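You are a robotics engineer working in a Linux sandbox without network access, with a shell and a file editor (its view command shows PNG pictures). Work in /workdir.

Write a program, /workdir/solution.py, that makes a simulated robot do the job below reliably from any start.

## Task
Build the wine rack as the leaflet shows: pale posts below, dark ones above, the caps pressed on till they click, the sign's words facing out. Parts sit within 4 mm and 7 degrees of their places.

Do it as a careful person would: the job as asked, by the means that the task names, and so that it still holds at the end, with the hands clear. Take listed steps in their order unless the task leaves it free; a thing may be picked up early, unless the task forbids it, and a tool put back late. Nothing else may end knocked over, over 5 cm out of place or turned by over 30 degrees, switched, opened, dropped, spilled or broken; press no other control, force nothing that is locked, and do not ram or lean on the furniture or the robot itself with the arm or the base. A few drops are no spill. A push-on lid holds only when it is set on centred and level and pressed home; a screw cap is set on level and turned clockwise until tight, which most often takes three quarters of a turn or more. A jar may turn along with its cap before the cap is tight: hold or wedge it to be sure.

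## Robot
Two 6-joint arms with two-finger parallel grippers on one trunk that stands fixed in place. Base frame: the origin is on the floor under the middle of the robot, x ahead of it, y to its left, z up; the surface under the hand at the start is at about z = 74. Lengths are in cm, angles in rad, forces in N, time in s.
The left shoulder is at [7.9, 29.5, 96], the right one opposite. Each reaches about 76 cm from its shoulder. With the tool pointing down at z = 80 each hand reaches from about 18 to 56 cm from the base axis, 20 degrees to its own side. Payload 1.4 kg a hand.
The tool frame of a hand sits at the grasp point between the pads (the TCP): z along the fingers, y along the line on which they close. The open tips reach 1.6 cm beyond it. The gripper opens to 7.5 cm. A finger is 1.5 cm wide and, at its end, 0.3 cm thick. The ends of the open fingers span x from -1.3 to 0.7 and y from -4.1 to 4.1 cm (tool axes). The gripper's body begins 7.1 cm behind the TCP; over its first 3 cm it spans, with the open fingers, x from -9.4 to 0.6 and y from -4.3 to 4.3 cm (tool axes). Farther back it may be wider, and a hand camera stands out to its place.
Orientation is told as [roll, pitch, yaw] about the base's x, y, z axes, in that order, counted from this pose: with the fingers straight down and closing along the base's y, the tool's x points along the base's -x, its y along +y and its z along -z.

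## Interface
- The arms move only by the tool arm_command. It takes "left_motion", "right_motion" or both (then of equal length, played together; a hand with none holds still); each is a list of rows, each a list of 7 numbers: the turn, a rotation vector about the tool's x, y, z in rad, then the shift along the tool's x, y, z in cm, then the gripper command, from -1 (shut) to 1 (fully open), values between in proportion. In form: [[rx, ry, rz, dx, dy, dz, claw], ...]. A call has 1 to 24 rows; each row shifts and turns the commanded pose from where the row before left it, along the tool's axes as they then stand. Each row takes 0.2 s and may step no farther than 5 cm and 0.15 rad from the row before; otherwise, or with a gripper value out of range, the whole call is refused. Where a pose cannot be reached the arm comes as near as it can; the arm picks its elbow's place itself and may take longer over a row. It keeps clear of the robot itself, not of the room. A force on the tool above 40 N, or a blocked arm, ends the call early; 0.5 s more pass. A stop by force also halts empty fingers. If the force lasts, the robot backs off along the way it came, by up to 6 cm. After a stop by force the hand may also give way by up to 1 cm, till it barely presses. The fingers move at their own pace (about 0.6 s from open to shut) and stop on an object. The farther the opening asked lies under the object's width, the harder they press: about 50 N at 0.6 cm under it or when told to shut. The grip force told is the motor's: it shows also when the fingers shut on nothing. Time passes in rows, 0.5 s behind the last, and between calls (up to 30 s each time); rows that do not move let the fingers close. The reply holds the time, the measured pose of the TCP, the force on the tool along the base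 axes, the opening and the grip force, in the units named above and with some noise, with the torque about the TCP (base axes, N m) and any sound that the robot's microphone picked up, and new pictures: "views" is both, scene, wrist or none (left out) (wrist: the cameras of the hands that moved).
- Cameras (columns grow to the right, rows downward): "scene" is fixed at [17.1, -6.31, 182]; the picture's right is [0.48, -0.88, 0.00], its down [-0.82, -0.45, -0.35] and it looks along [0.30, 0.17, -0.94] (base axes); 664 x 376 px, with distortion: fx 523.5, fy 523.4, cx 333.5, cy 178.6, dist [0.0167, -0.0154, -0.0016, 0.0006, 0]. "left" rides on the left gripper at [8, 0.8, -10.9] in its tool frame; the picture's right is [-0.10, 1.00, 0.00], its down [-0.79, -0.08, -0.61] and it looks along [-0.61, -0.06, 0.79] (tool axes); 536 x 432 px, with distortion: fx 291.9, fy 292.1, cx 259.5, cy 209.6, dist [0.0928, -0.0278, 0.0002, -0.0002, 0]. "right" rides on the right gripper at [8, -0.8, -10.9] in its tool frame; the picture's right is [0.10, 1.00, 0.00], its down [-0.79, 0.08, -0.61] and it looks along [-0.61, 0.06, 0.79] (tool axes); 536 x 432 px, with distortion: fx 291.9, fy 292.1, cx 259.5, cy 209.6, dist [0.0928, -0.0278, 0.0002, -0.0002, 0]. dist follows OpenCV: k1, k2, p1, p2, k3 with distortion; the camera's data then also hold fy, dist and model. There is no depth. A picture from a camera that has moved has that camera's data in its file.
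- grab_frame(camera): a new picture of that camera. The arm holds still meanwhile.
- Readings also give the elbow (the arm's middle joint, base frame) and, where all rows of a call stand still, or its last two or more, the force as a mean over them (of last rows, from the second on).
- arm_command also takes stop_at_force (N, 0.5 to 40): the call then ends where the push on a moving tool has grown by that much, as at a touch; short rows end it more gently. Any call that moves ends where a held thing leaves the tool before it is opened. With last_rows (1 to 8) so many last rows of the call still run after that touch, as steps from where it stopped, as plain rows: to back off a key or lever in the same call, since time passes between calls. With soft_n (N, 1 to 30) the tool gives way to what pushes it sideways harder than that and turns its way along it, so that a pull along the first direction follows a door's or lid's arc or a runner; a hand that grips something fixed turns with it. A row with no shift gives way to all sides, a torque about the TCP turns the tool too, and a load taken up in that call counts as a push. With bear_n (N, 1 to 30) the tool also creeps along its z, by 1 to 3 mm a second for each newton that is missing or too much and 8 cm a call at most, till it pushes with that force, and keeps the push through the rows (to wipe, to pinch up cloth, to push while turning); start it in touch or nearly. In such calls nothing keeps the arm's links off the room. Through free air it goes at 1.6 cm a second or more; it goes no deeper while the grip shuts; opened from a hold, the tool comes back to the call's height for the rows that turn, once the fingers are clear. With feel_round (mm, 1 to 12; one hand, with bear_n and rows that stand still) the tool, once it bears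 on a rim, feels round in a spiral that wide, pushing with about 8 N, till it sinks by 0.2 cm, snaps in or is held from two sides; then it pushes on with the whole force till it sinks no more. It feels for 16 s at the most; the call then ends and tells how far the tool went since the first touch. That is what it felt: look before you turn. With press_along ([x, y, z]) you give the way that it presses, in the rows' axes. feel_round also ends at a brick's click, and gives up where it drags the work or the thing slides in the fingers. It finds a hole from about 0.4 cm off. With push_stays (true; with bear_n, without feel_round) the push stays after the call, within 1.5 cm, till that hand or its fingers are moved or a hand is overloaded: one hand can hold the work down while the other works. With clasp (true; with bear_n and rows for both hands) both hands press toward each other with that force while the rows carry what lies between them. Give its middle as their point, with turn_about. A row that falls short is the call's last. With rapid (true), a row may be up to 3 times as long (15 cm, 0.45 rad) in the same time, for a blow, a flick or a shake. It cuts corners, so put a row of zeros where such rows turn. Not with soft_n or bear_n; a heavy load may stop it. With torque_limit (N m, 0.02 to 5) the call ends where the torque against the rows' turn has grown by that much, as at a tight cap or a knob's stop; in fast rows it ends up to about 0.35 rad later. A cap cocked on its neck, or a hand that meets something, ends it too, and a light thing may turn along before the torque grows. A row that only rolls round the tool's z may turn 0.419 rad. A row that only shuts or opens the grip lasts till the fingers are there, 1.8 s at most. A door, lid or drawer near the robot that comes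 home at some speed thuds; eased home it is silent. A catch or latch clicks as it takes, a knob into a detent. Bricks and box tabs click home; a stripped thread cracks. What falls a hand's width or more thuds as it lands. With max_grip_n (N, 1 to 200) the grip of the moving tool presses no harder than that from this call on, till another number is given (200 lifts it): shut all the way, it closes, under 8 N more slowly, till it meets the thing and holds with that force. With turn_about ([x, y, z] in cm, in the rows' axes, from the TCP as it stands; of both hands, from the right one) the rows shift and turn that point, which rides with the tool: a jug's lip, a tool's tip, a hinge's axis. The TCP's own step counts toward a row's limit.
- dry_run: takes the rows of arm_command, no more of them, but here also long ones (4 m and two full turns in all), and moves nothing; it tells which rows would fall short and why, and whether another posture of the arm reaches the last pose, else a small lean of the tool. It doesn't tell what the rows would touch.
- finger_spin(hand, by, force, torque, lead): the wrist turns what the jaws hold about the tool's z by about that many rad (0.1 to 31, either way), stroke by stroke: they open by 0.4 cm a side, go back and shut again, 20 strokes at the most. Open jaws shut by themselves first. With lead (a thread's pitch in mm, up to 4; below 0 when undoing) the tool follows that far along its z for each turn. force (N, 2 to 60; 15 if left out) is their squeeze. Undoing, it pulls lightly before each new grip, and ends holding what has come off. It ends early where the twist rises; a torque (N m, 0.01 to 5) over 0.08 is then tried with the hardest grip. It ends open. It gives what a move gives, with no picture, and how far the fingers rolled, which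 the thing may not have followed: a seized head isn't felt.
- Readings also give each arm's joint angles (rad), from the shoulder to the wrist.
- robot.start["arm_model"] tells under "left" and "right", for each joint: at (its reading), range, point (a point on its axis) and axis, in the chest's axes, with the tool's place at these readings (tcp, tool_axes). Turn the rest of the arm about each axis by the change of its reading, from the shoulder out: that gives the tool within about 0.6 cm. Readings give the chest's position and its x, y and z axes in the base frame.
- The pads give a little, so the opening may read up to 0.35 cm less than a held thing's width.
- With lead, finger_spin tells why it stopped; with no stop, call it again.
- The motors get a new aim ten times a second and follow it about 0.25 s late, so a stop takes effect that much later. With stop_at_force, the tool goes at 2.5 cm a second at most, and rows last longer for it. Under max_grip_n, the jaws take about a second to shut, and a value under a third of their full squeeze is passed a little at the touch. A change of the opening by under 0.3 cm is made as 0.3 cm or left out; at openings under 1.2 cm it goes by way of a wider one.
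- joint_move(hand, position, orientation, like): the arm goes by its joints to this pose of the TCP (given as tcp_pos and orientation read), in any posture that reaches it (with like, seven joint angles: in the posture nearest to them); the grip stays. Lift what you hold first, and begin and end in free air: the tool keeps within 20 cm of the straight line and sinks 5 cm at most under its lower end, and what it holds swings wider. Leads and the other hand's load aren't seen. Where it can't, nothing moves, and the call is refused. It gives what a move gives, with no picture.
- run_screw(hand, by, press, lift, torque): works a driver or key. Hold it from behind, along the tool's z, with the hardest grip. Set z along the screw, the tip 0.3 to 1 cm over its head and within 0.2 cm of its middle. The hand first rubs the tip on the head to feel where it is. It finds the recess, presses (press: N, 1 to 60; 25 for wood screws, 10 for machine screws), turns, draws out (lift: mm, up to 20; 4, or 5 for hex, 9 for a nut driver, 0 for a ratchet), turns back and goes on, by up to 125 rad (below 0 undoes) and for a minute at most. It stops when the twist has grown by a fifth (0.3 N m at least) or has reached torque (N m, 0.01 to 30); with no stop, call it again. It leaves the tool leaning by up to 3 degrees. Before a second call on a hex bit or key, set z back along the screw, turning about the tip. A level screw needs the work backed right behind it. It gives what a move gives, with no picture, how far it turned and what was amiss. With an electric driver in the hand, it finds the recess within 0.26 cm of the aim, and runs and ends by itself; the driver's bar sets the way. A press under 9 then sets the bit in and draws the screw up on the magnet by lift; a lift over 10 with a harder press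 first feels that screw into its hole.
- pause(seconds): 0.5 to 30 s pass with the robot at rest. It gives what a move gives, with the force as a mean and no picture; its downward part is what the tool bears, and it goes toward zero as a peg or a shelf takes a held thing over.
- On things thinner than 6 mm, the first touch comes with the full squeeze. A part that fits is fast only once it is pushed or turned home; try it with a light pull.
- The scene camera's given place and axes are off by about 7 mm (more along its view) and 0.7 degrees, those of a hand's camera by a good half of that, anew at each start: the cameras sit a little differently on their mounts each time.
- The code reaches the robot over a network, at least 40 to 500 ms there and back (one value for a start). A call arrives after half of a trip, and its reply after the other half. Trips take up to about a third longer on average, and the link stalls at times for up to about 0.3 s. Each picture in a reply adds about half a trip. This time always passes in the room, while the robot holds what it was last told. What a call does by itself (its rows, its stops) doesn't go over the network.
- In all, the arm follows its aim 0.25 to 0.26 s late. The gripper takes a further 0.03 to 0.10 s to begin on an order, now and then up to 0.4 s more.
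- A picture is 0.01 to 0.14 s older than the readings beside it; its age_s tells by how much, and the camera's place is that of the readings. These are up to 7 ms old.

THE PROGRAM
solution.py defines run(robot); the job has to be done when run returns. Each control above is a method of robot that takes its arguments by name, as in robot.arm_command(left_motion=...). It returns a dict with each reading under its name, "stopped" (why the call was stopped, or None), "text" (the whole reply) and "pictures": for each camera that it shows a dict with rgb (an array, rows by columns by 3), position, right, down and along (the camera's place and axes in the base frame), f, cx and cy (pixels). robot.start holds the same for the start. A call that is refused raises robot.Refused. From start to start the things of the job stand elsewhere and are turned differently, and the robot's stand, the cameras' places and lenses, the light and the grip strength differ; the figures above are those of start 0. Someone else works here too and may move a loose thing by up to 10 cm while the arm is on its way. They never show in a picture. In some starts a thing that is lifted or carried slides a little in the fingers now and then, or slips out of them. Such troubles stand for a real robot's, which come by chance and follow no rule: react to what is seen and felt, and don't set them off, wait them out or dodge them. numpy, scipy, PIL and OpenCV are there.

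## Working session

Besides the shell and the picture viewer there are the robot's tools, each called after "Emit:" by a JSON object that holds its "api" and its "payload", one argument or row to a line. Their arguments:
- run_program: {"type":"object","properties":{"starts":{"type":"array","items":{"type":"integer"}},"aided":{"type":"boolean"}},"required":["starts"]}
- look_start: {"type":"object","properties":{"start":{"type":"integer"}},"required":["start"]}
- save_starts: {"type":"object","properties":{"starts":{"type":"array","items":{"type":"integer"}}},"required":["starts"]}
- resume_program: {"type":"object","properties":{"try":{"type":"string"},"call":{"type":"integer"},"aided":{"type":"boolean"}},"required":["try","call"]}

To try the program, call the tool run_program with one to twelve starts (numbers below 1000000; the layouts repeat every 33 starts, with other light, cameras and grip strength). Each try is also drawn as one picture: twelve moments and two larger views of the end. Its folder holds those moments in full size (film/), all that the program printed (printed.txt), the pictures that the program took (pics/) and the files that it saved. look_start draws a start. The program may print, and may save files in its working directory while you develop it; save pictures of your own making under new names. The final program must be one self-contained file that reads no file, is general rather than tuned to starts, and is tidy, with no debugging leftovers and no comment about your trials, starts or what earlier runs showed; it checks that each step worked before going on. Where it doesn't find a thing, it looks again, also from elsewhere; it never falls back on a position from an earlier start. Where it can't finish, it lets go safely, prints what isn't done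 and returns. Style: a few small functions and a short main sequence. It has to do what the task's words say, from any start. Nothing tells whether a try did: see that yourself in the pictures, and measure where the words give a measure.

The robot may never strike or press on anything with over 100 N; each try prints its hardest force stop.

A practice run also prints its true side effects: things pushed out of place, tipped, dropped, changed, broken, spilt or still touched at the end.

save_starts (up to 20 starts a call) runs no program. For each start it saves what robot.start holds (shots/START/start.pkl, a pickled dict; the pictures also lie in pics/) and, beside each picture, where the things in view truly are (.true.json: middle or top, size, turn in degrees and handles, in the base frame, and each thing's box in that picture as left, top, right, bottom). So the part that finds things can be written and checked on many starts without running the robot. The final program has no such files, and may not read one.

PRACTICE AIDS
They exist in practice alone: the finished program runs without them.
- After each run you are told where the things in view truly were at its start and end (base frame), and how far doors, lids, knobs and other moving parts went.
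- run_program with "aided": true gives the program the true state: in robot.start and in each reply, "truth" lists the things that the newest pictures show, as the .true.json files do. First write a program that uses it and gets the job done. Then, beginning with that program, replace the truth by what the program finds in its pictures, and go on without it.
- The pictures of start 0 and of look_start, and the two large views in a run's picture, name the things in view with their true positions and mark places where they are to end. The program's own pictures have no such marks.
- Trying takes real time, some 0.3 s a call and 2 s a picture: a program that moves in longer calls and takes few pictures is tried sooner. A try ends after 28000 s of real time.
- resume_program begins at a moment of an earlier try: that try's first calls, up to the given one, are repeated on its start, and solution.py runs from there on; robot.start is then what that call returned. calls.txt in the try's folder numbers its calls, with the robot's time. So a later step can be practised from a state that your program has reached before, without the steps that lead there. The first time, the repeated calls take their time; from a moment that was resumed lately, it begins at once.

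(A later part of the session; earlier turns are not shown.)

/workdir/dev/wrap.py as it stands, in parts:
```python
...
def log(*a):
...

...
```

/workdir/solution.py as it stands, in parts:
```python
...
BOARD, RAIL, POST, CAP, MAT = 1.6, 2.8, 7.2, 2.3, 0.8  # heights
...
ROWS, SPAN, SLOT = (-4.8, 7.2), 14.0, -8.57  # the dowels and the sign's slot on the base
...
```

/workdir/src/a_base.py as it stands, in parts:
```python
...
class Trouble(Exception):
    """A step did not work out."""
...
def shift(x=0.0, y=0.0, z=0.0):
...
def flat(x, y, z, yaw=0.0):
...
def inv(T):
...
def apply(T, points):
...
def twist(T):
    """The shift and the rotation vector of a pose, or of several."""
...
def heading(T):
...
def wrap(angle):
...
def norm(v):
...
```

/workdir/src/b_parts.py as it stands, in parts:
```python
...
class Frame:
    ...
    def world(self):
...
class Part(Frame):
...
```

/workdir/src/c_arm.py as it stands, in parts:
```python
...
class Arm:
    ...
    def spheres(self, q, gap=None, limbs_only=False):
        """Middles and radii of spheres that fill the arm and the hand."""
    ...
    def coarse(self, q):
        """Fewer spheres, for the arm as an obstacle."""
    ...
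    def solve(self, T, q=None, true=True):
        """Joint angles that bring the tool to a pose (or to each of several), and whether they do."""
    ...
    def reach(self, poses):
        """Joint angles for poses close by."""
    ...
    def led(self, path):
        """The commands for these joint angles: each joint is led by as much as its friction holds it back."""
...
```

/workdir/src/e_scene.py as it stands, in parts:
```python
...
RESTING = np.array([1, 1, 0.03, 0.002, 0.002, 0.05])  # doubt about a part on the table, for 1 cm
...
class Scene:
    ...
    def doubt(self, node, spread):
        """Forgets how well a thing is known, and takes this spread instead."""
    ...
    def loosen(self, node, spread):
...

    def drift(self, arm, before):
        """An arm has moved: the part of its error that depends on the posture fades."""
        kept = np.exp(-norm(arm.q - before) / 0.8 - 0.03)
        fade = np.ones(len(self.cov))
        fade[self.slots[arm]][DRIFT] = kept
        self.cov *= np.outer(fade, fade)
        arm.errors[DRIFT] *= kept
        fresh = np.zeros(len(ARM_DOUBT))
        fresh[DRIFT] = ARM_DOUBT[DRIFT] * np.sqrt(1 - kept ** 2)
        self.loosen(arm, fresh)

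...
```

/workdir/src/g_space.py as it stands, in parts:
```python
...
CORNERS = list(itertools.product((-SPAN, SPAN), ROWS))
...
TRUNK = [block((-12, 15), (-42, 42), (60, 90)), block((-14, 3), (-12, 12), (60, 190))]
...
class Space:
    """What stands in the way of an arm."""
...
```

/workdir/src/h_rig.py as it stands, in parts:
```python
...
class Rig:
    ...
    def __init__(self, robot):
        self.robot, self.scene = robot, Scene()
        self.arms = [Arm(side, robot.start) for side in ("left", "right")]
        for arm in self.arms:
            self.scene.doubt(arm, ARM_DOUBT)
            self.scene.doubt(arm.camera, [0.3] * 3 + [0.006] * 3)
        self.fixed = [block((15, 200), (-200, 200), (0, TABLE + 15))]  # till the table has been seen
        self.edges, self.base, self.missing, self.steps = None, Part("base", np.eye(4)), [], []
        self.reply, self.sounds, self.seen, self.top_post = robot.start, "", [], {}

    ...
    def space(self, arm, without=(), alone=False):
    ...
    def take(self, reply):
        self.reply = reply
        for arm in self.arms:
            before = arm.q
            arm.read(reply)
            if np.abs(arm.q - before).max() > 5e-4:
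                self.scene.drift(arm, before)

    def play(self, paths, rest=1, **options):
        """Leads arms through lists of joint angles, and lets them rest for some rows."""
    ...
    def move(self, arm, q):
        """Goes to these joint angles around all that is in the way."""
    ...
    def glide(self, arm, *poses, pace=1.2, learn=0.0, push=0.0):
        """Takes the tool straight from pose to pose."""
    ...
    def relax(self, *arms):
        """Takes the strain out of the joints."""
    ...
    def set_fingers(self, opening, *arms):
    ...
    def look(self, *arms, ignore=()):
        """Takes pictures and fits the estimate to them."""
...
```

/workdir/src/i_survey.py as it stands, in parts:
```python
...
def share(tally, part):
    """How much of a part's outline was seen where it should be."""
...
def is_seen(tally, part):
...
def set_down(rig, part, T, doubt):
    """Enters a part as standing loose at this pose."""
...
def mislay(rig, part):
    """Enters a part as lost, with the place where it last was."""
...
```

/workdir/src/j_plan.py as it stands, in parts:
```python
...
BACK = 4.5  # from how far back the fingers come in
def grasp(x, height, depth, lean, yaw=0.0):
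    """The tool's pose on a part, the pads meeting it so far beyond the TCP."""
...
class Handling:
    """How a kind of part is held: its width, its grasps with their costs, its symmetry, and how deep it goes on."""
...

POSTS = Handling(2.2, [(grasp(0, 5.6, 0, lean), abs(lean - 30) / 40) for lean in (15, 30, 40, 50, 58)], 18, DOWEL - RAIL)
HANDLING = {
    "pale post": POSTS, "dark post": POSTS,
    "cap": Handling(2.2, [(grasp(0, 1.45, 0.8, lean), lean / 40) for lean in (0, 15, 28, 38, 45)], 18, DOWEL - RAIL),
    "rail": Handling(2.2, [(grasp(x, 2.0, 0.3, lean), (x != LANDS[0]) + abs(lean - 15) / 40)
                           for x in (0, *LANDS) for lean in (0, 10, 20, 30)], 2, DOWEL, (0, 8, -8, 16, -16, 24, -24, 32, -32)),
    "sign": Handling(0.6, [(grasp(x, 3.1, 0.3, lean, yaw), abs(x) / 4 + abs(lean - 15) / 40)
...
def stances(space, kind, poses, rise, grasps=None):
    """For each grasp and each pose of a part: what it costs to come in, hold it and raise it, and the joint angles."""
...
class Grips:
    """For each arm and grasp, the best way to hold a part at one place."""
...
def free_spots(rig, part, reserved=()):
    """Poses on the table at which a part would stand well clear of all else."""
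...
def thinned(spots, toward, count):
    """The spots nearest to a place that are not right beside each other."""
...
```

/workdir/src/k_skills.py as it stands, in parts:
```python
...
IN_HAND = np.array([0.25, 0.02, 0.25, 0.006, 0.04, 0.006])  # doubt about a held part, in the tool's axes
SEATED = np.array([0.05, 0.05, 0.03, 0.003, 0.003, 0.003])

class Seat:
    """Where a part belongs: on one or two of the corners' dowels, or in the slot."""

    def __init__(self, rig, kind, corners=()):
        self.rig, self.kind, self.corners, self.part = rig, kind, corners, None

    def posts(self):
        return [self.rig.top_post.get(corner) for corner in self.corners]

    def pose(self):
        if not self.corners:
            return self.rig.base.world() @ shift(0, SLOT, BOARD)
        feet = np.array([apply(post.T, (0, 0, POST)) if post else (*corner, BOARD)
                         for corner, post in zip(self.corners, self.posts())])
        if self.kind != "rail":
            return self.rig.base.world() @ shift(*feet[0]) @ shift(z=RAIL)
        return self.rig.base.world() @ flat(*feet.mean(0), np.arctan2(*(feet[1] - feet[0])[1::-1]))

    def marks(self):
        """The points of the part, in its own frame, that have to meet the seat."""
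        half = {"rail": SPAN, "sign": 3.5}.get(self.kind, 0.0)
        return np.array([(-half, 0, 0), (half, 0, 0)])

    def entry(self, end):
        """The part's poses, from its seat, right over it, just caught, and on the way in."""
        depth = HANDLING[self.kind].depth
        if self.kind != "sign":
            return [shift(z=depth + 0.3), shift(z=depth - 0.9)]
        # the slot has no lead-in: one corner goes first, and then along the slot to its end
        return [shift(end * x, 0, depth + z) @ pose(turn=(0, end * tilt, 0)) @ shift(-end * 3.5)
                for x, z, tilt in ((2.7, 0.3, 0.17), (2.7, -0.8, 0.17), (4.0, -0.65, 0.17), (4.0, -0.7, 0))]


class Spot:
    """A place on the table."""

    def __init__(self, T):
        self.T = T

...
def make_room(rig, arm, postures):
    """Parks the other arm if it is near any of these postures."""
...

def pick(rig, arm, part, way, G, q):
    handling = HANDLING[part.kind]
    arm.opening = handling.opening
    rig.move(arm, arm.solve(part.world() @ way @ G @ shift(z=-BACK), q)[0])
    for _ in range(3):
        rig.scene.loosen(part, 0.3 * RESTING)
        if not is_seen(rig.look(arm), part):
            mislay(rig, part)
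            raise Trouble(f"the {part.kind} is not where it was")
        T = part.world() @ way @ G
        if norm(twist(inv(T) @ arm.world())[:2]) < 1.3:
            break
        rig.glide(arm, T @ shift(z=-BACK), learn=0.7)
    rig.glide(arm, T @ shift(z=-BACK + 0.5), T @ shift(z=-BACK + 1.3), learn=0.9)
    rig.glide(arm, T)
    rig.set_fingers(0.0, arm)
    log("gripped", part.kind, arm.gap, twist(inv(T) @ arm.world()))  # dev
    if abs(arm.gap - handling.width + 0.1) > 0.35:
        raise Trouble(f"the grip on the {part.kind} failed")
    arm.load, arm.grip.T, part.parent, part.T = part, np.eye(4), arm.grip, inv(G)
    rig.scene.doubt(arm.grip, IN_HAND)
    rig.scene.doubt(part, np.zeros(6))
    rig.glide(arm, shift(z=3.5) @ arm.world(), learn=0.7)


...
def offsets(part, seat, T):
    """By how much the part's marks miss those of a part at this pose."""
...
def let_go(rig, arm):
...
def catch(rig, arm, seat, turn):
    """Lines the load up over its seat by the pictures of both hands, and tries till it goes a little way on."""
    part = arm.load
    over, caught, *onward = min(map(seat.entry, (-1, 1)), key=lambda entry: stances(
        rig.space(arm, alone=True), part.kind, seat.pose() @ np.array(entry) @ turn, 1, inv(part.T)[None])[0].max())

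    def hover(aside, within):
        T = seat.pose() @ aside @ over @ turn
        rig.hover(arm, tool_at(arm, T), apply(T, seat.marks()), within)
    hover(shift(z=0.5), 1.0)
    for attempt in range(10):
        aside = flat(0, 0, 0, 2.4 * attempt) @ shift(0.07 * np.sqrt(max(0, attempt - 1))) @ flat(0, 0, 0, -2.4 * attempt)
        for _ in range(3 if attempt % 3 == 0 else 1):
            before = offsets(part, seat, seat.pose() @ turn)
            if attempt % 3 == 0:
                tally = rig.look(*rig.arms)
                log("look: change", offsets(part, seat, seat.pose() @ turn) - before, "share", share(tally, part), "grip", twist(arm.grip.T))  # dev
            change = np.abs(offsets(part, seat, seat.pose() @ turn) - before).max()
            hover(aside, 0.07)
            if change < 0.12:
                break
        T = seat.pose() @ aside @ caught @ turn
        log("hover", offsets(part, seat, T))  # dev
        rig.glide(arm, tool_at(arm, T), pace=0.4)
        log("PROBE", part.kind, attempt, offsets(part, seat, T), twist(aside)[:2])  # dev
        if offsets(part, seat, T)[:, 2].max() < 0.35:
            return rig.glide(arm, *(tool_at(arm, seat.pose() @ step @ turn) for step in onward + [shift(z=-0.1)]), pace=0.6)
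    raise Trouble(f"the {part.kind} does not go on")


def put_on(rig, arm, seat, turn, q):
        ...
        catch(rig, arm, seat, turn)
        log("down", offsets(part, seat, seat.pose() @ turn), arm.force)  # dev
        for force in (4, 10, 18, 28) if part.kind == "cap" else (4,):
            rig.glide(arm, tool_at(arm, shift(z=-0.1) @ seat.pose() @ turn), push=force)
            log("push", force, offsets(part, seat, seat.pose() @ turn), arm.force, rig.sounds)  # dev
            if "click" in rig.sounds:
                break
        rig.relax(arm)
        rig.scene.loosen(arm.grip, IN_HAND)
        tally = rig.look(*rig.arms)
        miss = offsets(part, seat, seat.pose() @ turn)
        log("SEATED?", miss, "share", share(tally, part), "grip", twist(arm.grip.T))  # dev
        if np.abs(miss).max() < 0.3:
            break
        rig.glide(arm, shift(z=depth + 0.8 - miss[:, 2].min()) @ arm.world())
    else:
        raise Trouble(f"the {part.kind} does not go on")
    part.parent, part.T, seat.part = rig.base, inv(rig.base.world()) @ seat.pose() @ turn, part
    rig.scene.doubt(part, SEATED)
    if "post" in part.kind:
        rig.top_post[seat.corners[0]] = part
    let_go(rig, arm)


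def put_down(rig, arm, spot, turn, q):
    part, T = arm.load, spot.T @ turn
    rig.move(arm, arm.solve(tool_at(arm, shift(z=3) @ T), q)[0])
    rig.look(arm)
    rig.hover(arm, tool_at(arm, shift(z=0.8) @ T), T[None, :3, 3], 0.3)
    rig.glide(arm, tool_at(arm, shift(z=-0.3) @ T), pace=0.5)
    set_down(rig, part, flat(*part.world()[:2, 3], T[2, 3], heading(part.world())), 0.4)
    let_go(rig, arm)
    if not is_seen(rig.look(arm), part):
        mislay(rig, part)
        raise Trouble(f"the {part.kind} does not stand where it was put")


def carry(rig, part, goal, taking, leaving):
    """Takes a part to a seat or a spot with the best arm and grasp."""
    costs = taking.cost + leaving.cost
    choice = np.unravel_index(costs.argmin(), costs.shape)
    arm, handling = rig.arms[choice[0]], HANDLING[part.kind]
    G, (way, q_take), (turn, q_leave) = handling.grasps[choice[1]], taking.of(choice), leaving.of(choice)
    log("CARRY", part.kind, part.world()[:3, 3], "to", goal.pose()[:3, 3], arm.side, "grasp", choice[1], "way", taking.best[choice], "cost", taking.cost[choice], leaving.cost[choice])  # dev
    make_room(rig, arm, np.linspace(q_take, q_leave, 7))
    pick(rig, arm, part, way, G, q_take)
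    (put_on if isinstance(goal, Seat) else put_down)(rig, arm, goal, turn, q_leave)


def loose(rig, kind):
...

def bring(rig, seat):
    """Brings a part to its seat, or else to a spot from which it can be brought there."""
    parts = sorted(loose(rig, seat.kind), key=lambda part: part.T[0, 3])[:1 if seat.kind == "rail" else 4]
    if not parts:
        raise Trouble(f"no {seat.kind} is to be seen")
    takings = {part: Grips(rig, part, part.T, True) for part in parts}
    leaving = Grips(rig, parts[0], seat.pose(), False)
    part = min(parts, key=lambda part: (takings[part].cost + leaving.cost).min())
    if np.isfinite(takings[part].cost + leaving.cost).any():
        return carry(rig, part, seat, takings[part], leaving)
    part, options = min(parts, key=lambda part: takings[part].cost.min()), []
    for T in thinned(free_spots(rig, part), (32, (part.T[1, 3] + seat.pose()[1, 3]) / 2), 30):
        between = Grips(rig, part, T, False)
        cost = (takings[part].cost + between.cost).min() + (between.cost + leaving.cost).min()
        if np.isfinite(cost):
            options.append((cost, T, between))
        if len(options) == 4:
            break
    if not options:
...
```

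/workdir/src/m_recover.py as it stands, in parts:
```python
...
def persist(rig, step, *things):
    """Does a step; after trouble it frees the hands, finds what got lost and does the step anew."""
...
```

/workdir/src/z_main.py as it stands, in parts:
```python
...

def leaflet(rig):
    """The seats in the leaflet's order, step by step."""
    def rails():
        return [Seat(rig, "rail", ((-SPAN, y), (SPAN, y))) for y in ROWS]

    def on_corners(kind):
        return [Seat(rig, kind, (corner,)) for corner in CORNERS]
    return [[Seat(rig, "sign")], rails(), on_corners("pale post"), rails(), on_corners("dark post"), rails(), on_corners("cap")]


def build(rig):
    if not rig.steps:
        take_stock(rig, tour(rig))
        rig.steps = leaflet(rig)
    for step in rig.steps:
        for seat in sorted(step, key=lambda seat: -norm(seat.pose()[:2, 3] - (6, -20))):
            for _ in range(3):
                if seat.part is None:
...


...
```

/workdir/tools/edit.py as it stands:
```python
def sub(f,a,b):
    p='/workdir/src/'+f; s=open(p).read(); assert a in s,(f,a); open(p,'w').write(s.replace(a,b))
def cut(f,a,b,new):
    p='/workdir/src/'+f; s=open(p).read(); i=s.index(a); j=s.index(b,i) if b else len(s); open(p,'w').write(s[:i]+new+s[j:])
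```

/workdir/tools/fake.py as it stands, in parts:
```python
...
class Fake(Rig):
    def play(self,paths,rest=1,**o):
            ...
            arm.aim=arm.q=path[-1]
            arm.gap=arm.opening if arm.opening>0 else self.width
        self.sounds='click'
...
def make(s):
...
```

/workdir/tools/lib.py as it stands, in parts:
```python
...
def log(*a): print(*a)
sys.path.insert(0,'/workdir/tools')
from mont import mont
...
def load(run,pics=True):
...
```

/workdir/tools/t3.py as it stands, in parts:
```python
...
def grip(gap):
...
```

View /workdir/view/a.png

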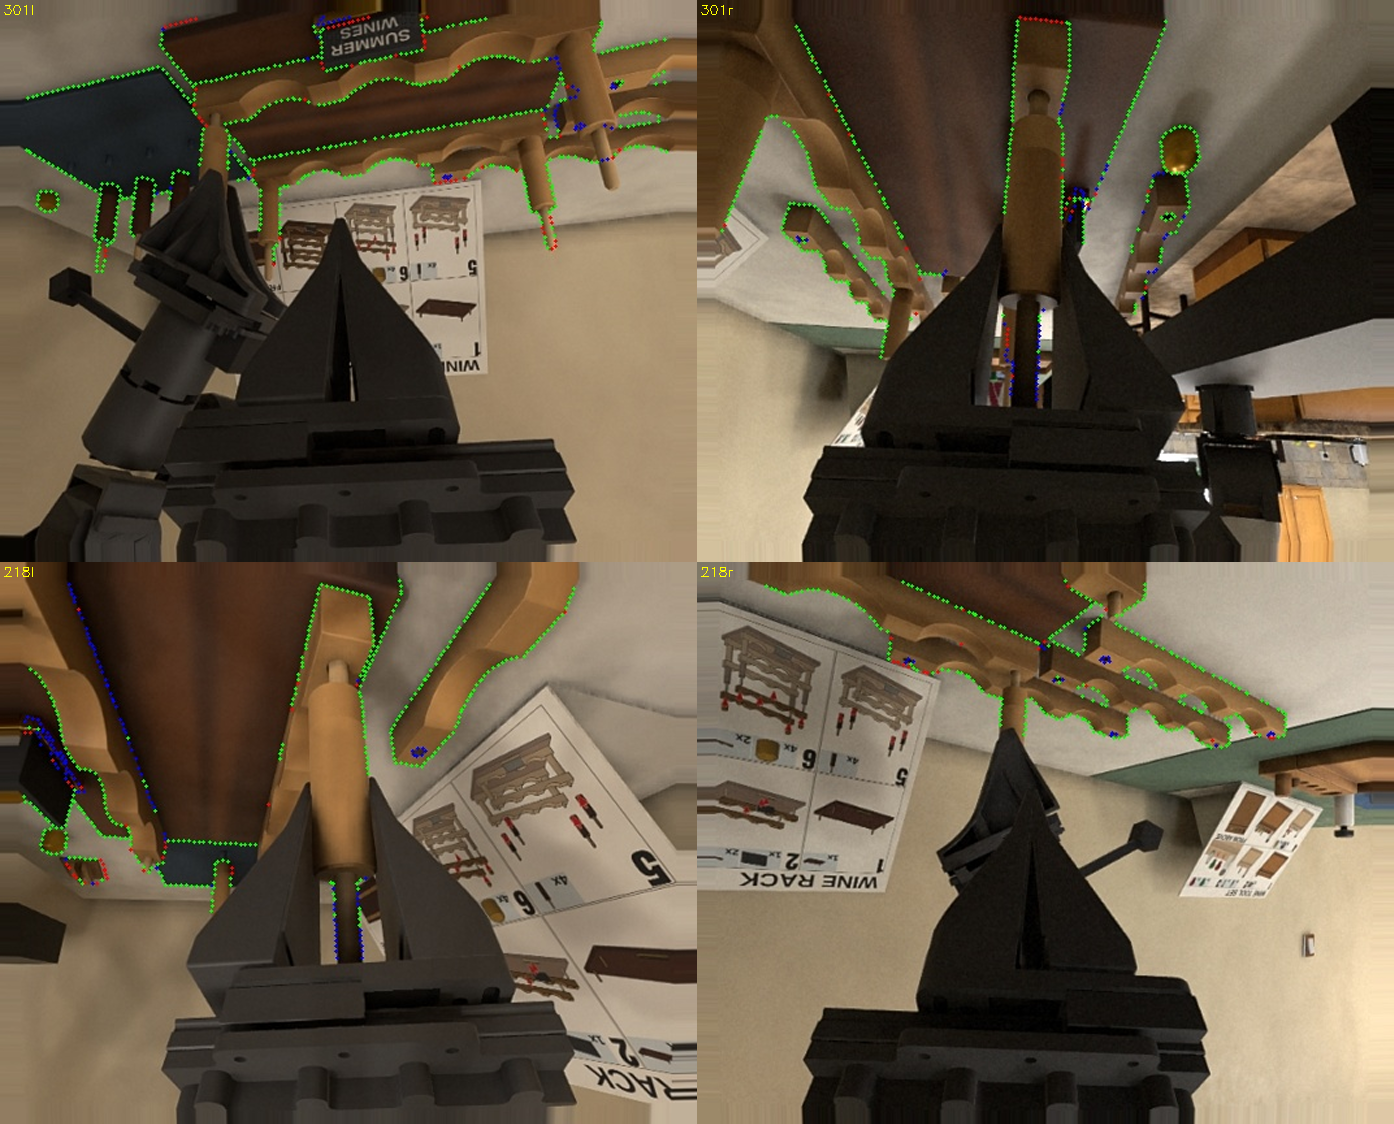

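```bash
cd /workdir && awk '/^\[19[5-9] |^\[2[01][0-9] |^\[22[0-2] /' runs/016_start10/mylog.txt | sed -E 's/ +/ /g; s/\[ /[/g' | cut -c1-150; sed -n 196,224p runs/016_start10/calls.txt | cut -c1-100
```

```text
[195 374s] SEATED? [[0. -0.02 0.02] [0.02 -0.02 0.07]] share 0.97 grip [-0.18 0.02 -0.23 -0. -0.01 -0. ]
[198 379s] l 4 miss [0.14 -0.07 0.25] [-0.14 -0.31 -0.26 0.2 -0.2 0.07] [-1 -1 -1 1 -1 -1] [-0.8 0. -1.6]
[198 379s] checkpoint
[198 379s] CARRY pale post [42.57 -17.67 74.8 ] to [46.69 23.27 78.48] left grasp 2 way 14 cost 0.91 0.19
[198 379s] move right 1 [25.12 -34.02 101.98]
[199 382s] move left 2 [42.08 -14.82 83.85]
[202 389s] l 3 miss [0.26 -0.13 0.56] [-0.1 -0.4 -0.23 -0.16 0.03 -0.01] [1 1 -1 -1 1 1] [-0.08 0.14 -0.23 0.31 -0.17 -0.05]
[203 390s] l 3 miss [0.12 -0.18 0.25] [0.09 -0.3 0.27 -0.71 0.24 -0.24] [1 1 -1 -1 1 1] [-3.8 4.5 0.4]
[204 392s] gripped pale post 2.04 [-0.38 0.08 -0.06 -0.01 -0.01 0. ]
[205 393s] l 3 miss [-0.18 0.22 -0.56] [0.01 0.3 0.39 0.13 0.02 -0.01] [1 -1 -1 1 1 1] [-0.09 -0.07 -0.5 0.23 -0.19 -0.04]
[205 393s] move left 2 [46.72 23.26 87.67]
[206 399s] viewpoint right [90. 25.] 44.00 [True True]
[206 399s] move right 1 [46.38 -2.13 97.13]
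[208 404s] l 4 miss [0.2 0.06 0.27] [-0.23 -0.11 -0.49 0.3 -0.11 0.11] [-1 1 1 -1 1 1] [0.14 0.04 -0.01 -0.08 -0.08 -0.16]
[209 406s] look: change [[-0.14 -0.35 -0.2 ] [-0.14 -0.35 -0.2 ]] share 0.55 grip [0.33 -0. 0.05 0. 0.02 -0. ]
[210 408s] l 4 miss [0.06 -0.05 -0.17] [0. 0.15 0.22 -0.59 -0.13 -0.15] [-1 1 1 -1 1 1] [0.13 -0.11 -0.24 0.52 0.05 -0. ]
[211 410s] l 4 miss [-0.03 -0.03 0.06] [0.03 -0.11 -0.01 0.14 -0.03 0.12] [-1 1 1 -1 1 1] [0.11 -0.03 -0.23 0.42 0.07 -0.08]
[212 411s] look: change [[0.01 -0.02 -0.01] [0.01 -0.02 -0.01]] share 0.47 grip [0.35 0. 0.05 0. 0.01 -0. ]
[213 413s] l 4 miss [-0.04 -0.06 0.1 ] [0.13 -0.28 0.21 -0.11 0.09 0.01] [-1 1 1 -1 1 1] [-0.02 0.24 -0.43 0.53 -0.02 -0.1 ]
[213 413s] hover [[-0.01 -0.05 1.3 ] [-0.01 -0.05 1.3 ]]
[214 415s] l 4 miss [0.06 0.04 -0.03] [-0.06 0.19 -0.19 0.12 0.09 0.2 ] [-1 1 1 -1 1 1] [0. -0.8 0.8]
[214 415s] PROBE pale post 0 [[0.05 0.06 -0.04] [0.05 0.06 -0.04]] [0. 0.]
[215 416s] l 2 miss [0.15 0.09 0.29] [-0.17 -0.14 -0.49 0.4 0.03 -0.56] [-1 1 1 -1 1 -1] [0.5 -2.1 2. ]
[215 416s] down [[0.14 0.12 0.18] [0.14 0.12 0.18]] [0.5 -2.1 2. ]
[216 417s] l 1 miss [0.06 -0.17 0.18] [0.21 -0.03 -0.42 0.42 0. -0.13] [1 1 1 -1 1 1] [1.3 -1.2 7.6]
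[216 417s] push 4 [[0.05 -0.16 0.07] [0.05 -0.16 0.07]] [1.3 -1.2 7.6] 
[218 419s] SEATED? [[0.09 0.03 0.21] [0.09 0.03 0.21]] share 0.37 grip [0.36 0. 0.06 0. 0.01 -0. ]
[221 424s] l 4 miss [-0.07 -0.02 -0.18] [0.04 0.62 -0.57 0.77 -0.08 -0.05] [1 -1 -1 1 1 1] [-0.3 0.1 -0.6]
[221 424s] checkpoint
[221 424s] CARRY pale post [42.56 -22.89 74.81] to [34.69 23.28 78.55] right grasp 2 way 14 cost 1.27 0.18
[221 424s] move left 2 [25. 34. 102.]
[222 428s] move right 2 [42.04 -20.04 83.85]
196 375.6 s arm_command
197 377.0 s arm_command
198 378.8 s arm_command
199 382.5 s arm_command
200 385.6 s arm_command
201 386.6 s arm_command
202 388.6 s arm_command
203 390.3 s arm_command
204 391.6 s arm_command
205 393.2 s arm_command
206 398.6 s arm_command
207 402.7 s arm_command
208 404.5 s arm_command
209 405.5 s arm_command
210 407.9 s arm_command
211 409.7 s arm_command
212 410.7 s arm_command
213 413.0 s arm_command
214 414.8 s arm_command
215 416.2 s arm_command
216 417.4 s arm_command
217 418.4 s arm_command
218 419.3 s arm_command
219 421.0 s arm_command
220 422.4 s arm_command
221 424.1 s arm_command
222 428.4 s arm_command
223 434.1 s arm_command
224 435.7 s arm_command
```

```bash
cd /workdir && python3 - <<'E'
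import sys; sys.path.insert(0,'/workdir/tools')
from lib import *
L=load('016_start4',False)
for d in L[104:111]: print(d['n'],d['time'],repr(d['text'][:60]),'...',repr(d['text'][-330:]) if d['n'] in(108,) else '', [k for k in d if k not in L[3]], d['stopped'])
print(L[108].keys())
import collections
c=collections.Counter()
for r in ('016_start4','016_start10','016_start25','016_start32'):
    for d in load(r,False):
        for l in d['text'].splitlines():
            k=l.split(':')[0][:50]
            c[k]+=1
print(c)
E
```

```text
104 186.2 'time: 186.2\nleft_tcp_pos: [30.35, 17.03, 82.25]\nleft_orienta' ...  ["left joints allow a turn about the tool's z of"] None
105 187.8 'time: 187.8\nleft_tcp_pos: [30.51, 16.85, 82.41]\nleft_orienta' ...  ["left joints allow a turn about the tool's z of"] None
106 189.4 'time: 189.4\nleft_tcp_pos: [30.53, 16.85, 82.41]\nleft_orienta' ...  ["left joints allow a turn about the tool's z of"] None
107 190.1 'time: 190.1\nleft_tcp_pos: [30.53, 16.85, 82.41]\nleft_orienta' ...  ["left joints allow a turn about the tool's z of"] None
108 192.1 'time: 192.1\nleft_tcp_pos: [30.56, 16.81, 82.42]\nleft_orienta' ... ", 1.981, 0.789, 2.051, 0.766]\nright_elbow: [5.7, -30.8, 122.29]\nleft joints allow a turn about the tool's z of: [0.873, -3.316]\nchest position: [-0.0, -0.0, 95.99]\nchest axes: [[1.0, 0.0, 0.0], [0.0, 1.0, 0.0], [0.0, 0.0, 1.0]]\nstopped in row 5 (left hand): the held thing left the tool; the commanded pose is now the measured one" ["left joints allow a turn about the tool's z of", 'stopped in row 5 (left hand)'] stopped in row 5 (left hand): the held thing left the tool; the commanded pose is now the measured one
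109 192.9 'time: 192.9\nleft_tcp_pos: [30.59, 16.89, 82.43]\nleft_orienta' ...  ["left joints allow a turn about the tool's z of"] None
110 195.8 'time: 195.8\nleft_tcp_pos: [30.61, 16.89, 82.45]\nleft_orienta' ...  [] None
dict_keys(['stopped', 'text', 'time', 'left_tcp_pos', 'left_orientation', 'left_wrist_force', 'left_moment', 'left_finger_gap', 'left_gripper_force', 'left_joint angles', 'left_elbow', 'right_tcp_pos', 'right_orientation', 'right_wrist_force', 'right_moment', 'right_finger_gap', 'right_gripper_force', 'right_joint angles', 'right_elbow', "left joints allow a turn about the tool's z of", 'chest position', 'chest axes', 'stopped in row 5 (left hand)', 'truth', 'pics', 'pictures', 'n', 'call', 'kw'])
Counter({'time': 1500, 'left_tcp_pos': 1500, 'left_orientation': 1500, 'left_wrist_force': 1500, 'left_moment': 1500, 'left_finger_gap': 1500, 'left_gripper_force': 1500, 'left_joint angles': 1500, 'left_elbow': 1500, 'right_tcp_pos': 1500, 'right_orientation': 1500, 'right_wrist_force': 1500, 'right_moment': 1500, 'right_finger_gap': 1500, 'right_gripper_force': 1500, 'right_joint angles': 1500, 'right_elbow': 1500, 'chest position': 1500, 'chest axes': 1500, "right joints allow a turn about the tool's z of": 862, "left joints allow a turn about the tool's z of": 826, 'left_mean force': 556, 'right_mean force': 556, 'stopped in row 5 (left hand)': 1})
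```

```bash
cd /workdir && cat dev/survey.py | head -40; cat tools/t7.py; cat > /tmp/a.py <<'E'
import sys; sys.path.insert(0,'/workdir/tools')
from fake import *
rig=make(4); arm=rig.arms[0]
print(arm.range)
T=np.array([flat(x,y,99,0) for x in np.arange(25,65,4) for y in np.arange(-20,30,5)])
h=HANDLING['cap']; P=(T[:,None]@h.turns).reshape(-1,4,4)
t=time.time(); q,ok=arm.solve(P@h.grasps[:,None]); print(ok.size,ok.mean(),time.time()-t)
t=time.time(); c,q=stances(Space(arm,TRUNK+rig.fixed,[]),'cap',P,3.4); print(np.isfinite(c).mean(),time.time()-t)
E
python3 /tmp/a.py
```

```text
def run(robot):
    robot = Recorder(robot)
    L, R = arms = [Arm(s, robot.start) for s in ("left", "right")]
    r = np.radians
    TOUR = [((34, 20, 98, -15, 5), (30, -30, 98, 0, -5)),
            ((38, 16, 98, -60, 15), (40, -32, 98, 0, 20)),
            ((32, 30, 99, -30, -3), (44, -28, 98, 50, 5)),
            ((30, 46, 98, 0, -5), (34, -4, 98, 15, 5)),
            ((40, 46, 98, 0, 20), (38, -2, 98, 60, 15)),
            ((42, 38, 98, 75, 10), (40, -14, 98, -45, 10))]
    for stop in TOUR:
        rows = {}
        for arm, (x, y, z, yaw, lean) in zip(arms, stop):
            q, ok = arm.solve(pointing((x, y, z), r(yaw), r(lean)))
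            if not ok:
                print("unreachable", arm.side, x, y)
            arm.opening = 0.0
            rows[arm.side + "_motion"] = arm.rows([q])[0]
            arm.aim = q
        n = max(map(len, rows.values())) + 1
        rows = {k: v + [[0] * 6 + [-1]] * (n - len(v)) for k, v in rows.items()}
        for i in range(0, n, 24):
            reply = robot.arm_command(**{k: v[i:i + 24] for k, v in rows.items()}, views="wrist" if i + 24 >= n else "none")
            if reply["stopped"]:
                print("STOP", reply["stopped"])
                return
    L.read(reply); R.read(reply)
    rows = {}
    for arm, y in zip(arms, (48, -40)):
        q, ok = arm.solve(pointing((24, y, 99), r(np.sign(y) * 30), 0))
        rows[arm.side + "_motion"] = arm.rows([q])[0][:24]
    n = max(map(len, rows.values()))
    robot.arm_command(**{k: v + [[0] * 6 + [-1]] * (n - len(v)) for k, v in rows.items()})
    robot.grab_frame(camera="scene")
import sys; sys.path.insert(0,'/workdir/tools')
from lib import *
import lib,types
def quiet(*a):
    if a[0]=='found':
        if a[1]: print('  found',len(a[1]),'min good',min([x[2] for x in a[1] if x[2]>.45]+[9]),'low',[(k,p,float(s)) for k,p,s in a[1] if s<.6])
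    else: print(' ',*a)
lib.log=quiet
D={}
for s in map(int,sys.argv[1:]):
    L=load(f'008_start{s}'); rig=Rig(types.SimpleNamespace(start=L[0])); t=time.time(); print('--',s)
    take_stock(rig,L[1:7]); tr=truths(L); errs=[]
    G=[T for k,T in tr if k=='base'][0]@inv(rig.base.T); G=flat(*G[:2,3],0,heading(G)) if 0 else G
    for k,T in tr:
        T=inv(G)@T
        if not any(p.kind==k for p in rig.scene.parts): continue
        p=min([p for p in rig.scene.parts if p.kind==k],key=lambda p:norm(p.T[:2,3]-T[:2,3])); e=p.T[:3,3]-T[:3,3]; errs.append(e)
        if k in('base','sign') and abs(wrap(heading(p.T)-heading(T)))>.1 or norm(e[:2])>.9: print('  BAD',k,e,np.degrees(heading(p.T)),np.degrees(heading(T)))
    print('  missing',[p.kind for p in rig.missing],'err',np.abs(errs).max(0),round(time.time()-t,1),'s')
    pickle.dump(dict(parts=[(p.kind,p.T) for p in rig.scene.parts],edges=rig.edges),open(f'/workdir/view/layout{s}.pkl','wb'))
[[-2.58  3.02]
 [-1.54  2.06]
 [ 0.03  3.05]
 [-1.54  1.54]
 [ 0.03  3.11]
 [-2.06  2.06]]
9000 0.21666666666666667 1.367380142211914
0.136 2.270658254623413
```

```bash
cd /workdir && python3 - <<'E'
import sys; sys.path.insert(0,'tools')
from edit import *
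# drift refresh
cut('e_scene.py','    def drift(self, arm, before):','        fade = np.ones','''    def drift(self, arm, moved):
        """An arm has moved by so many rad: the part of its error that depends on the posture fades."""
        kept = np.exp(-moved / 0.8 - 0.1)
''')
sub('h_rig.py','self.scene.drift(arm, before)','self.scene.drift(arm, norm(arm.q - before))')
# seats know their level
cut('k_skills.py','class Seat:','    def marks(self):','''class Seat:
    """Where a part belongs: on one or two of the corners' dowels at a level, or in the slot."""

    def __init__(self, rig, kind, corners=(), level=0):
        self.rig, self.kind, self.corners, self.level, self.part = rig, kind, corners, level, None

    def posts(self):
        return [self.rig.posts.get((corner, self.level - 1)) for corner in self.corners]

    def local(self):
        if not self.corners:
            return shift(0, SLOT, BOARD)
        feet = np.array([apply(post.T, (0, 0, POST)) if post else (*corner, BOARD + self.level * (RAIL + POST))
                         for corner, post in zip(self.corners, self.posts())])
        if self.kind != "rail":
            return shift(*feet[0]) @ shift(z=RAIL)
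        return flat(*feet.mean(0), np.arctan2(*(feet[1] - feet[0])[1::-1]))

    def pose(self):
        return self.rig.base.world() @ self.local()

    def holds(self, part):
        """Whether a part is down in this seat."""
        miss = min((offsets(part, self, self.pose() @ turn) for turn in HANDLING[self.kind].turns), key=lambda m: norm(m).max())
        upright = part.world()[2, 2] > 0.99
        return upright and norm(miss[:, :2]).max() < 0.65 and np.abs(miss[:, 2]).max() < 0.42

    def receive(self, part):
        """Enters a part as sitting here."""
        turn = min(HANDLING[self.kind].turns, key=lambda turn: abs(wrap(heading(self.pose() @ turn) - heading(part.world()))))
        part.parent, part.T, self.part = self.rig.base, self.local() @ turn, part
        self.rig.scene.doubt(part, SEATED)
        for post in self.posts():
            (post or self.rig.base).under.append(part)
        if "post" in self.kind:
            self.rig.posts[self.corners[0], self.level] = part

''')
sub('h_rig.py','self.seen, self.top_post =','self.seen, self.posts =')
cut('k_skills.py','        rig.scene.loosen(arm.grip, IN_HAND)\n        tally','def put_down','''        rig.scene.loosen(arm.grip, IN_HAND)
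        rig.scene.drift(arm, 1.0)
        tally = rig.look(*rig.arms)
        miss = offsets(part, seat, seat.pose() @ turn)
        log("SEATED?", miss, "share", share(tally, part), "grip", twist(arm.grip.T))  # dev
        if seat.holds(part):
            seat.receive(part)
            return let_go(rig, arm)
        rig.glide(arm, shift(z=depth + 0.8 - miss[:, 2].min()) @ arm.world())
    raise Trouble(f"the {part.kind} does not go on")


''')
sub('k_skills.py','''            if attempt % 3 == 0:
                tally = rig.look''','''            if attempt % 3 == 0:
                rig.scene.loosen(arm.grip, 0.4 * IN_HAND)
                tally = rig.look''')
sub('k_skills.py','''        log("PROBE", part.kind''','''        rig.scene.drift(arm, 0.3)
        log("PROBE", part.kind''')
cut('z_main.py','def leaflet','def build','''def leaflet(rig):
    """The seats in the leaflet's order, step by step."""
    steps = [[Seat(rig, "sign")]]
    for level, kind in enumerate(("pale post", "dark post", "cap")):
        steps.append([Seat(rig, "rail", ((-SPAN, y), (SPAN, y)), level) for y in ROWS])
        steps.append([Seat(rig, kind, (corner,), level) for corner in CORNERS])
    return steps


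''')
sub('z_main.py','''        rig.steps = leaflet(rig)
''','''        rig.steps = leaflet(rig)
        persist(rig, arrange)
''')
sub('j_plan.py','for lean in (15, 30, 40, 50, 58)], 18','for lean in (-25, 15, 30, 40, 50, 58)], 18')
sub('j_plan.py','(grasp(0, 1.45, 0.8, lean), lean / 40) for lean in (0, 15, 28, 38, 45)]','(grasp(0, 1.45, 0.8, lean), abs(lean) / 40) for lean in (-22, 0, 15, 28, 38, 45)]')
sub('j_plan.py','''    "pale post": POSTS,''','''    "dowel": Handling(0.8, [(grasp(0, BOARD + 2.1, 0, lean), abs(lean - 20) / 40) for lean in (0, 20, 35, 48)], 18, 0),
    "pale post": POSTS,''')
open('src/l_arrange.py','w').write('''# ---------------------------------------------------------------- sliding the base into reach

RIM_POINTS = np.array([(x, y, 1) for x in np.linspace(-16, 16, 17) for y in np.linspace(-9.85, 9.85, 11)
                       if abs(x) == 16 or abs(y) == 9.85])


def slide(start, end, count):
    """Poses on the straight way from one pose on the table to another."""
    step, turn = end[:3, 3] - start[:3, 3], wrap(heading(end) - heading(start))
    return np.array([shift(*t * step) @ start @ flat(0, 0, 0, t * turn) for t in np.linspace(0, 1, count)])


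def in_the_way(rig, goals):
    """For each goal of the base, the things that it would meet on its way there."""
    others = [part for part in rig.scene.parts if part is not rig.base and part.parent is None]
    swept = np.array([apply(slide(rig.base.T, goal, 7), RIM_POINTS) for goal in goals])
    gaps = np.array([Space(None, [], [part]).gaps(swept).min(-1) for part in others])
    met = (gaps < np.minimum(gaps[..., :1] - 0.1, 2.2)).any(-1)
    return [list(itertools.compress(others, column)) for column in met.T]


def best_place(rig):
    """The pose of the base at which all seats are well in reach, for the least shifting of things."""
    front, T = rig.edges[0], rig.base.T
    goals = [flat(x, y, T[2, 3], heading(T) + turn) for x in np.arange(30, 47, 2) for y in np.arange(-9, 16, 3)
             for turn in np.radians([0, -12, 12, -25, 25, -40, 40])]
    goals = np.array([T] + [goal for goal in goals if apply(goal, RIM_POINTS)[:, 0].min() > front - 1])
    costs = np.array([sum({"cap": 1.5, "rail": 4}.get(part.kind, np.inf) for part in met) for met in in_the_way(rig, goals)])
    costs[1:] += 2 + norm(apply(goals[1:], RIM_POINTS) - apply(T, RIM_POINTS)).max(1) / 6
    seats = sorted(sum(rig.steps, []), key=lambda seat: (len(seat.corners) == 1, -seat.level))
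    for i, seat in enumerate(seats):
        kept = np.argsort(costs)[:min(np.isfinite(costs).sum(), max(12, 400 // (1 + i) ** 1))]
        goals, costs, handling = goals[kept], costs[kept], HANDLING[seat.kind]
        if not len(goals):
            raise Trouble("there is no room to build the rack in")
        poses = (goals[:, None] @ seat.local() @ handling.turns[::1 + (len(handling.turns) > 2)]).reshape(-1, 4, 4)
        found = [stances(Space(arm, TRUNK + rig.fixed, []), seat.kind, poses, handling.depth + 2)[0] for arm in rig.arms]
        costs += 2 * (np.min(found, 0) + handling.costs[:, None]).min(0).reshape(len(goals), -1).min(1)
    log("BASE", T[:2, 3], np.degrees(heading(T)), "to", goals[costs.argmin()][:2, 3], np.degrees(heading(goals[costs.argmin()])), costs.min())  # dev
    return goals[costs.argmin()]


def dowel_holds(rig, way):
    """For each arm the tool's pose on the base, and its joint angles, to take the base by two dowels along a way."""
    handling, choices = HANDLING["dowel"], []
    holds = np.array([shift(*corner) @ turn for corner in CORNERS for turn in handling.turns])
    for arm in rig.arms:
        costs, q = stances(rig.space(arm, alone=True), "dowel", way[0] @ holds, 1)
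        costs += stances(rig.space(arm, [rig.base], alone=True), "dowel", way[-1] @ holds, 1)[0] + handling.costs[:, None]
        order = np.argsort(costs, None)[:np.isfinite(costs).sum()]
        choices.append([(costs[g, h], holds[h] @ handling.grasps[g], q[g, h]) for g, h in zip(*np.unravel_index(order, costs.shape))])
    left, right = rig.arms
    for ours, theirs in sorted(itertools.product(*choices), key=lambda pair: pair[0][0] + pair[1][0]):
        (_, hold, q), (_, other_hold, other_q) = ours, theirs
        if norm(hold[:2, 3] - other_hold[:2, 3]) > 20 and Space(left, [], [], right.coarse(other_q)).gaps(*left.spheres(q)).min() > 4:
            return [(left, hold, q), (right, other_hold, other_q)]
    raise Trouble("the base cannot be taken by both hands")


def drag(rig, goal):
    """Pinches two dowels and slides the base toward a pose."""
    base = rig.base
    holds = dowel_holds(rig, [base.T, goal])
    for arm, hold, q in holds:
        make_room(rig, arm, np.linspace(arm.q, q, 5))
        arm.opening = HANDLING["dowel"].opening + 1
        rig.move(arm, arm.solve(base.T @ hold @ shift(z=-BACK), q)[0])
    for arm, hold, _ in holds:
        close_in(rig, arm, base, hold)
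    rig.set_fingers(0.0, *rig.arms)
    log("pinched", [arm.gap for arm in rig.arms])  # dev
    if min(arm.gap for arm in rig.arms) < 0.4:
        raise Trouble("a hand missed its dowel")
    aim, start = goal, base.T
    for _ in range(4):
        way = slide(start, aim, int(norm(apply(aim, RIM_POINTS) - apply(start, RIM_POINTS)).max() / 1.0) + 2)[1:]
        rig.play({arm: arm.led(arm.reach(way @ hold)) for arm, hold, _ in holds}, rest=2)
        (a, b), (u, v) = np.swapaxes([(arm.world()[:3, 3], hold[:3, 3]) for arm, hold, _ in holds], 0, 1)
        yaw = np.arctan2(*(b - a)[1::-1]) - np.arctan2(*(v - u)[1::-1])
        base.T = flat(*(a + b)[:2] / 2, base.T[2, 3], yaw) @ shift(*-(u + v)[:2] / 2)
        log("dragged", base.T[:2, 3], np.degrees(heading(base.T)), [(arm.force, arm.gap) for arm in rig.arms])  # dev
        if norm(apply(goal, RIM_POINTS) - apply(base.T, RIM_POINTS)).max() < 1:
            break
        start, aim = aim, aim @ inv(base.T) @ goal
    rig.relax(*rig.arms)
    rig.set_fingers(HANDLING["dowel"].opening + 1, *rig.arms)
    set_down(rig, base, base.T, 0.7)
    for arm in rig.arms:
        rig.glide(arm, arm.world() @ shift(z=-BACK))
    check(rig, base, rig.look(*rig.arms))


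def arrange(rig):
    """Clears the base's way and slides it to where the whole rack can be reached."""
    goal = best_place(rig)
    for _ in range(3):
        if norm(apply(goal, RIM_POINTS) - apply(rig.base.T, RIM_POINTS)).max() < 1.6:
            return
        for part in in_the_way(rig, [goal])[0]:
            if part.kind in HANDLING:
                clear_away(rig, part, [Part("base", T) for T in slide(rig.base.T, goal, 4)])
        drag(rig, goal)
''')
cut('k_skills.py','def pick(','    rig.set_fingers(0.0, arm)\n    log("gripped"','''def check(rig, part, tally):
    if not is_seen(tally, part):
        mislay(rig, part)
        raise Trouble(f"the {part.kind} is not where it was")


def close_in(rig, arm, part, hold):
    """Takes a close look at a part and brings the open fingers to this pose on it."""
    for _ in range(3):
        rig.scene.loosen(part, 0.3 * RESTING)
        check(rig, part, rig.look(arm))
        T = part.world() @ hold
        if norm(twist(inv(T) @ arm.world())[:2]) < 1.3:
            break
        rig.glide(arm, T @ shift(z=-BACK), learn=0.7)
    rig.glide(arm, T @ shift(z=-BACK + 0.5), T @ shift(z=-BACK + 1.3), learn=0.9)
    rig.glide(arm, T)


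def pick(rig, arm, part, way, G, q):
    handling = HANDLING[part.kind]
    arm.opening = handling.opening
    rig.move(arm, arm.solve(part.world() @ way @ G @ shift(z=-BACK), q)[0])
    close_in(rig, arm, part, way @ G)
''')
sub('k_skills.py','twist(inv(T) @ arm.world()))  # dev\n    if abs(arm.gap - handling.width + 0.1) > 0.35:\n','twist(inv(part.world() @ way @ G) @ arm.world()))  # dev\n    if abs(arm.gap - handling.width + 0.1) > 0.35:\n        mislay(rig, part)\n')
cut('k_skills.py','    if not is_seen(rig.look(arm), part):\n        mislay(rig, part)\n        raise Trouble(f"the {part.kind} does not stand','def carry','''    check(rig, part, rig.look(arm))


''')
cut('k_skills.py','def bring(',None,'''def stage(rig, part, taking, spots, onward=None):
    """Carries a part to the best of the first few spots that it can be taken to, and on from."""
    options = []
    for T in spots:
        between = Grips(rig, part, T, False)
        cost = (taking.cost + between.cost).min() + (between.cost + (onward or between).cost).min()
        options += [(cost, T, between)] if np.isfinite(cost) else []
        if len(options) == 4:
            break
    if not options:
        raise Trouble(f"there is no way to bring the {part.kind} on")
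    _, T, between = min(options, key=lambda option: option[0])
    carry(rig, part, Spot(T), taking, between)


def clear_away(rig, part, reserved):
    stage(rig, part, Grips(rig, part, part.T, True), thinned(free_spots(rig, part, reserved), part.T[:2, 3], 30))


def bring(rig, seat):
    """Brings a part to its seat, or else to a spot from which it can be brought there."""
    parts = sorted(loose(rig, seat.kind), key=lambda part: part.T[0, 3])[:1 if seat.kind == "rail" else 4]
    if not parts:
        raise Trouble(f"no {seat.kind} is to be seen")
    takings = {part: Grips(rig, part, part.T, True) for part in parts}
    leaving = Grips(rig, parts[0], seat.pose(), False)
    part = min(parts, key=lambda part: (takings[part].cost + leaving.cost).min())
    if np.isfinite(takings[part].cost + leaving.cost).any():
        return carry(rig, part, seat, takings[part], leaving)
    part = min(parts, key=lambda part: takings[part].cost.min())
    stage(rig, part, takings[part], thinned(free_spots(rig, part), (32, (part.T[1, 3] + seat.pose()[1, 3]) / 2), 30), leaving)
''')
E
sed -i "s/arm.gap=arm.opening if arm.opening>0 else self.width/arm.gap=arm.opening if arm.opening>0 else self.width or .8/" tools/fake.py
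(python3 tools/fake.py 0 2 3 4 7 12 > /tmp/f1.txt 2>&1 & python3 tools/fake.py 13 15 23 29 30 32 > /tmp/f2.txt 2>&1; wait); cat /tmp/f1.txt /tmp/f2.txt | cut -c1-220
```

```text
BASE [48.76 10.6 ] -95.5 to [42.  9.] -70.5 15.3
0 there is no way to bring the cap on 18 sR2 rL3 rL4 pL2 pR2 pR1 pR0 rL2 rL2 dR2 dR1 dR1 dR0 rL2 rL3 cL3 cR4 cL3 69s sim 578s
BASE [40.9  11.36] 84.2 to [36. 12.] 59.2 13.3
2 there is no way to bring the rail on 13 sL2 rR4 rL2 pL1 pL1 pR1 pR1 rL2 rL2 dL1 dL1 dR1 dR0 46s sim 447s
BASE [48.92  2.4 ] 171.5 to [42.  3.] -176.5 14.4
3 there is no way to bring the rail on 14 sR2 rL4 rL2 pR1 pR1 pR1 pR1 rL2 rL1 dR1 dR1 dR1 dR0 rL3 52s sim 469s
BASE [35.48 12.69] -90.0 to [32. 12.] -90.0 13.7
4 ok 19 sL3 rL3 rL5 pL1 pR1 pR1 pR1 rL2 rL1 dL1 dR1 dR0 dR0 rL2 rL2 cL3 cL4 cR3 cR4 58s sim 643s
BASE [46.34 -2.23] -89.1 to [42. -3.] -114.1 15.2
7 ok 23 cL2 sR2 rR6 rL5 pR1 pR1 pR1 pR0 rL3 rR1 rL1 dR1 dR1 dR1 dR0 rL2 rR1 rL5 rR1 cL4 cR3 cR4 cR5 63s sim 695s
BASE [36.37 -5.51] -179.7 to [36.37 -5.51] -179.7 9.9
12 no cap is to be seen 18 sR3 rL6 rR2 pR1 pR1 pR1 pR1 rL1 rL1 dR1 dR1 dR1 dR0 rL4 rL6 rR2 cR3 cR3 54s sim 538s
BASE [36.81 12.34] 159.3 to [36.81 12.34] 159.3 10.9
13 the left arm has no place to look from 19 sR4 sL2 rL5 rL3 pL1 pL1 pR1 pR1 rL1 rL1 dR1 dR1 dR1 dR0 dR0 dR0 dR0 dR0 dR0 52s sim 522s
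BASE [45.66  4.5 ] 15.4 to [40.  6.] 15.4 12.8
15 there is no way to bring the rail on 14 sR2 rL3 rL4 pL1 pR1 pR1 pR0 rL1 rL2 dL1 dR1 dR0 dR0 rL2 51s sim 465s
BASE [52.46  3.17] 79.0 to [44.  0.] 67.0 15.6
23 ok 23 cR3 sR2 rL5 rL2 pR1 pR1 pR1 pR0 rL2 rR1 rL1 dR1 dR1 dR1 dR0 rL2 rR2 rL4 rR1 cL5 cR3 cR3 cR4 56s sim 691s
BASE [41.09  9.75] -26.7 to [41.09  9.75] -26.7 9.9
29 ok 19 sL2 rL3 rL4 pL2 pR1 pR1 pR0 rL2 rL1 dL1 dR1 dR1 dR0 rL1 rL3 cL3 cL4 cR3 cR3 46s sim 580s
BASE [42.36 -3.11] -177.0 to [42.36 -3.11] -177.0 11.0
30 ok 22 sR3 rR4 rL2 pR1 pR1 pR1 pR0 rL1 rL2 dR1 dR1 dR1 dR0 rL1 rL4 rR1 cR2 cR2 cL4 cR3 cR3 cR3 72s sim 647s
BASE [32.36 12.6 ] -99.9 to [34. 12.] -111.9 12.3
32 there is no way to bring the rail on 13 sL2 rL3 rL5 pL1 pL1 pR1 pR1 rL3 rL1 dL0 dL1 dR0 dR0 48s sim 462s
```

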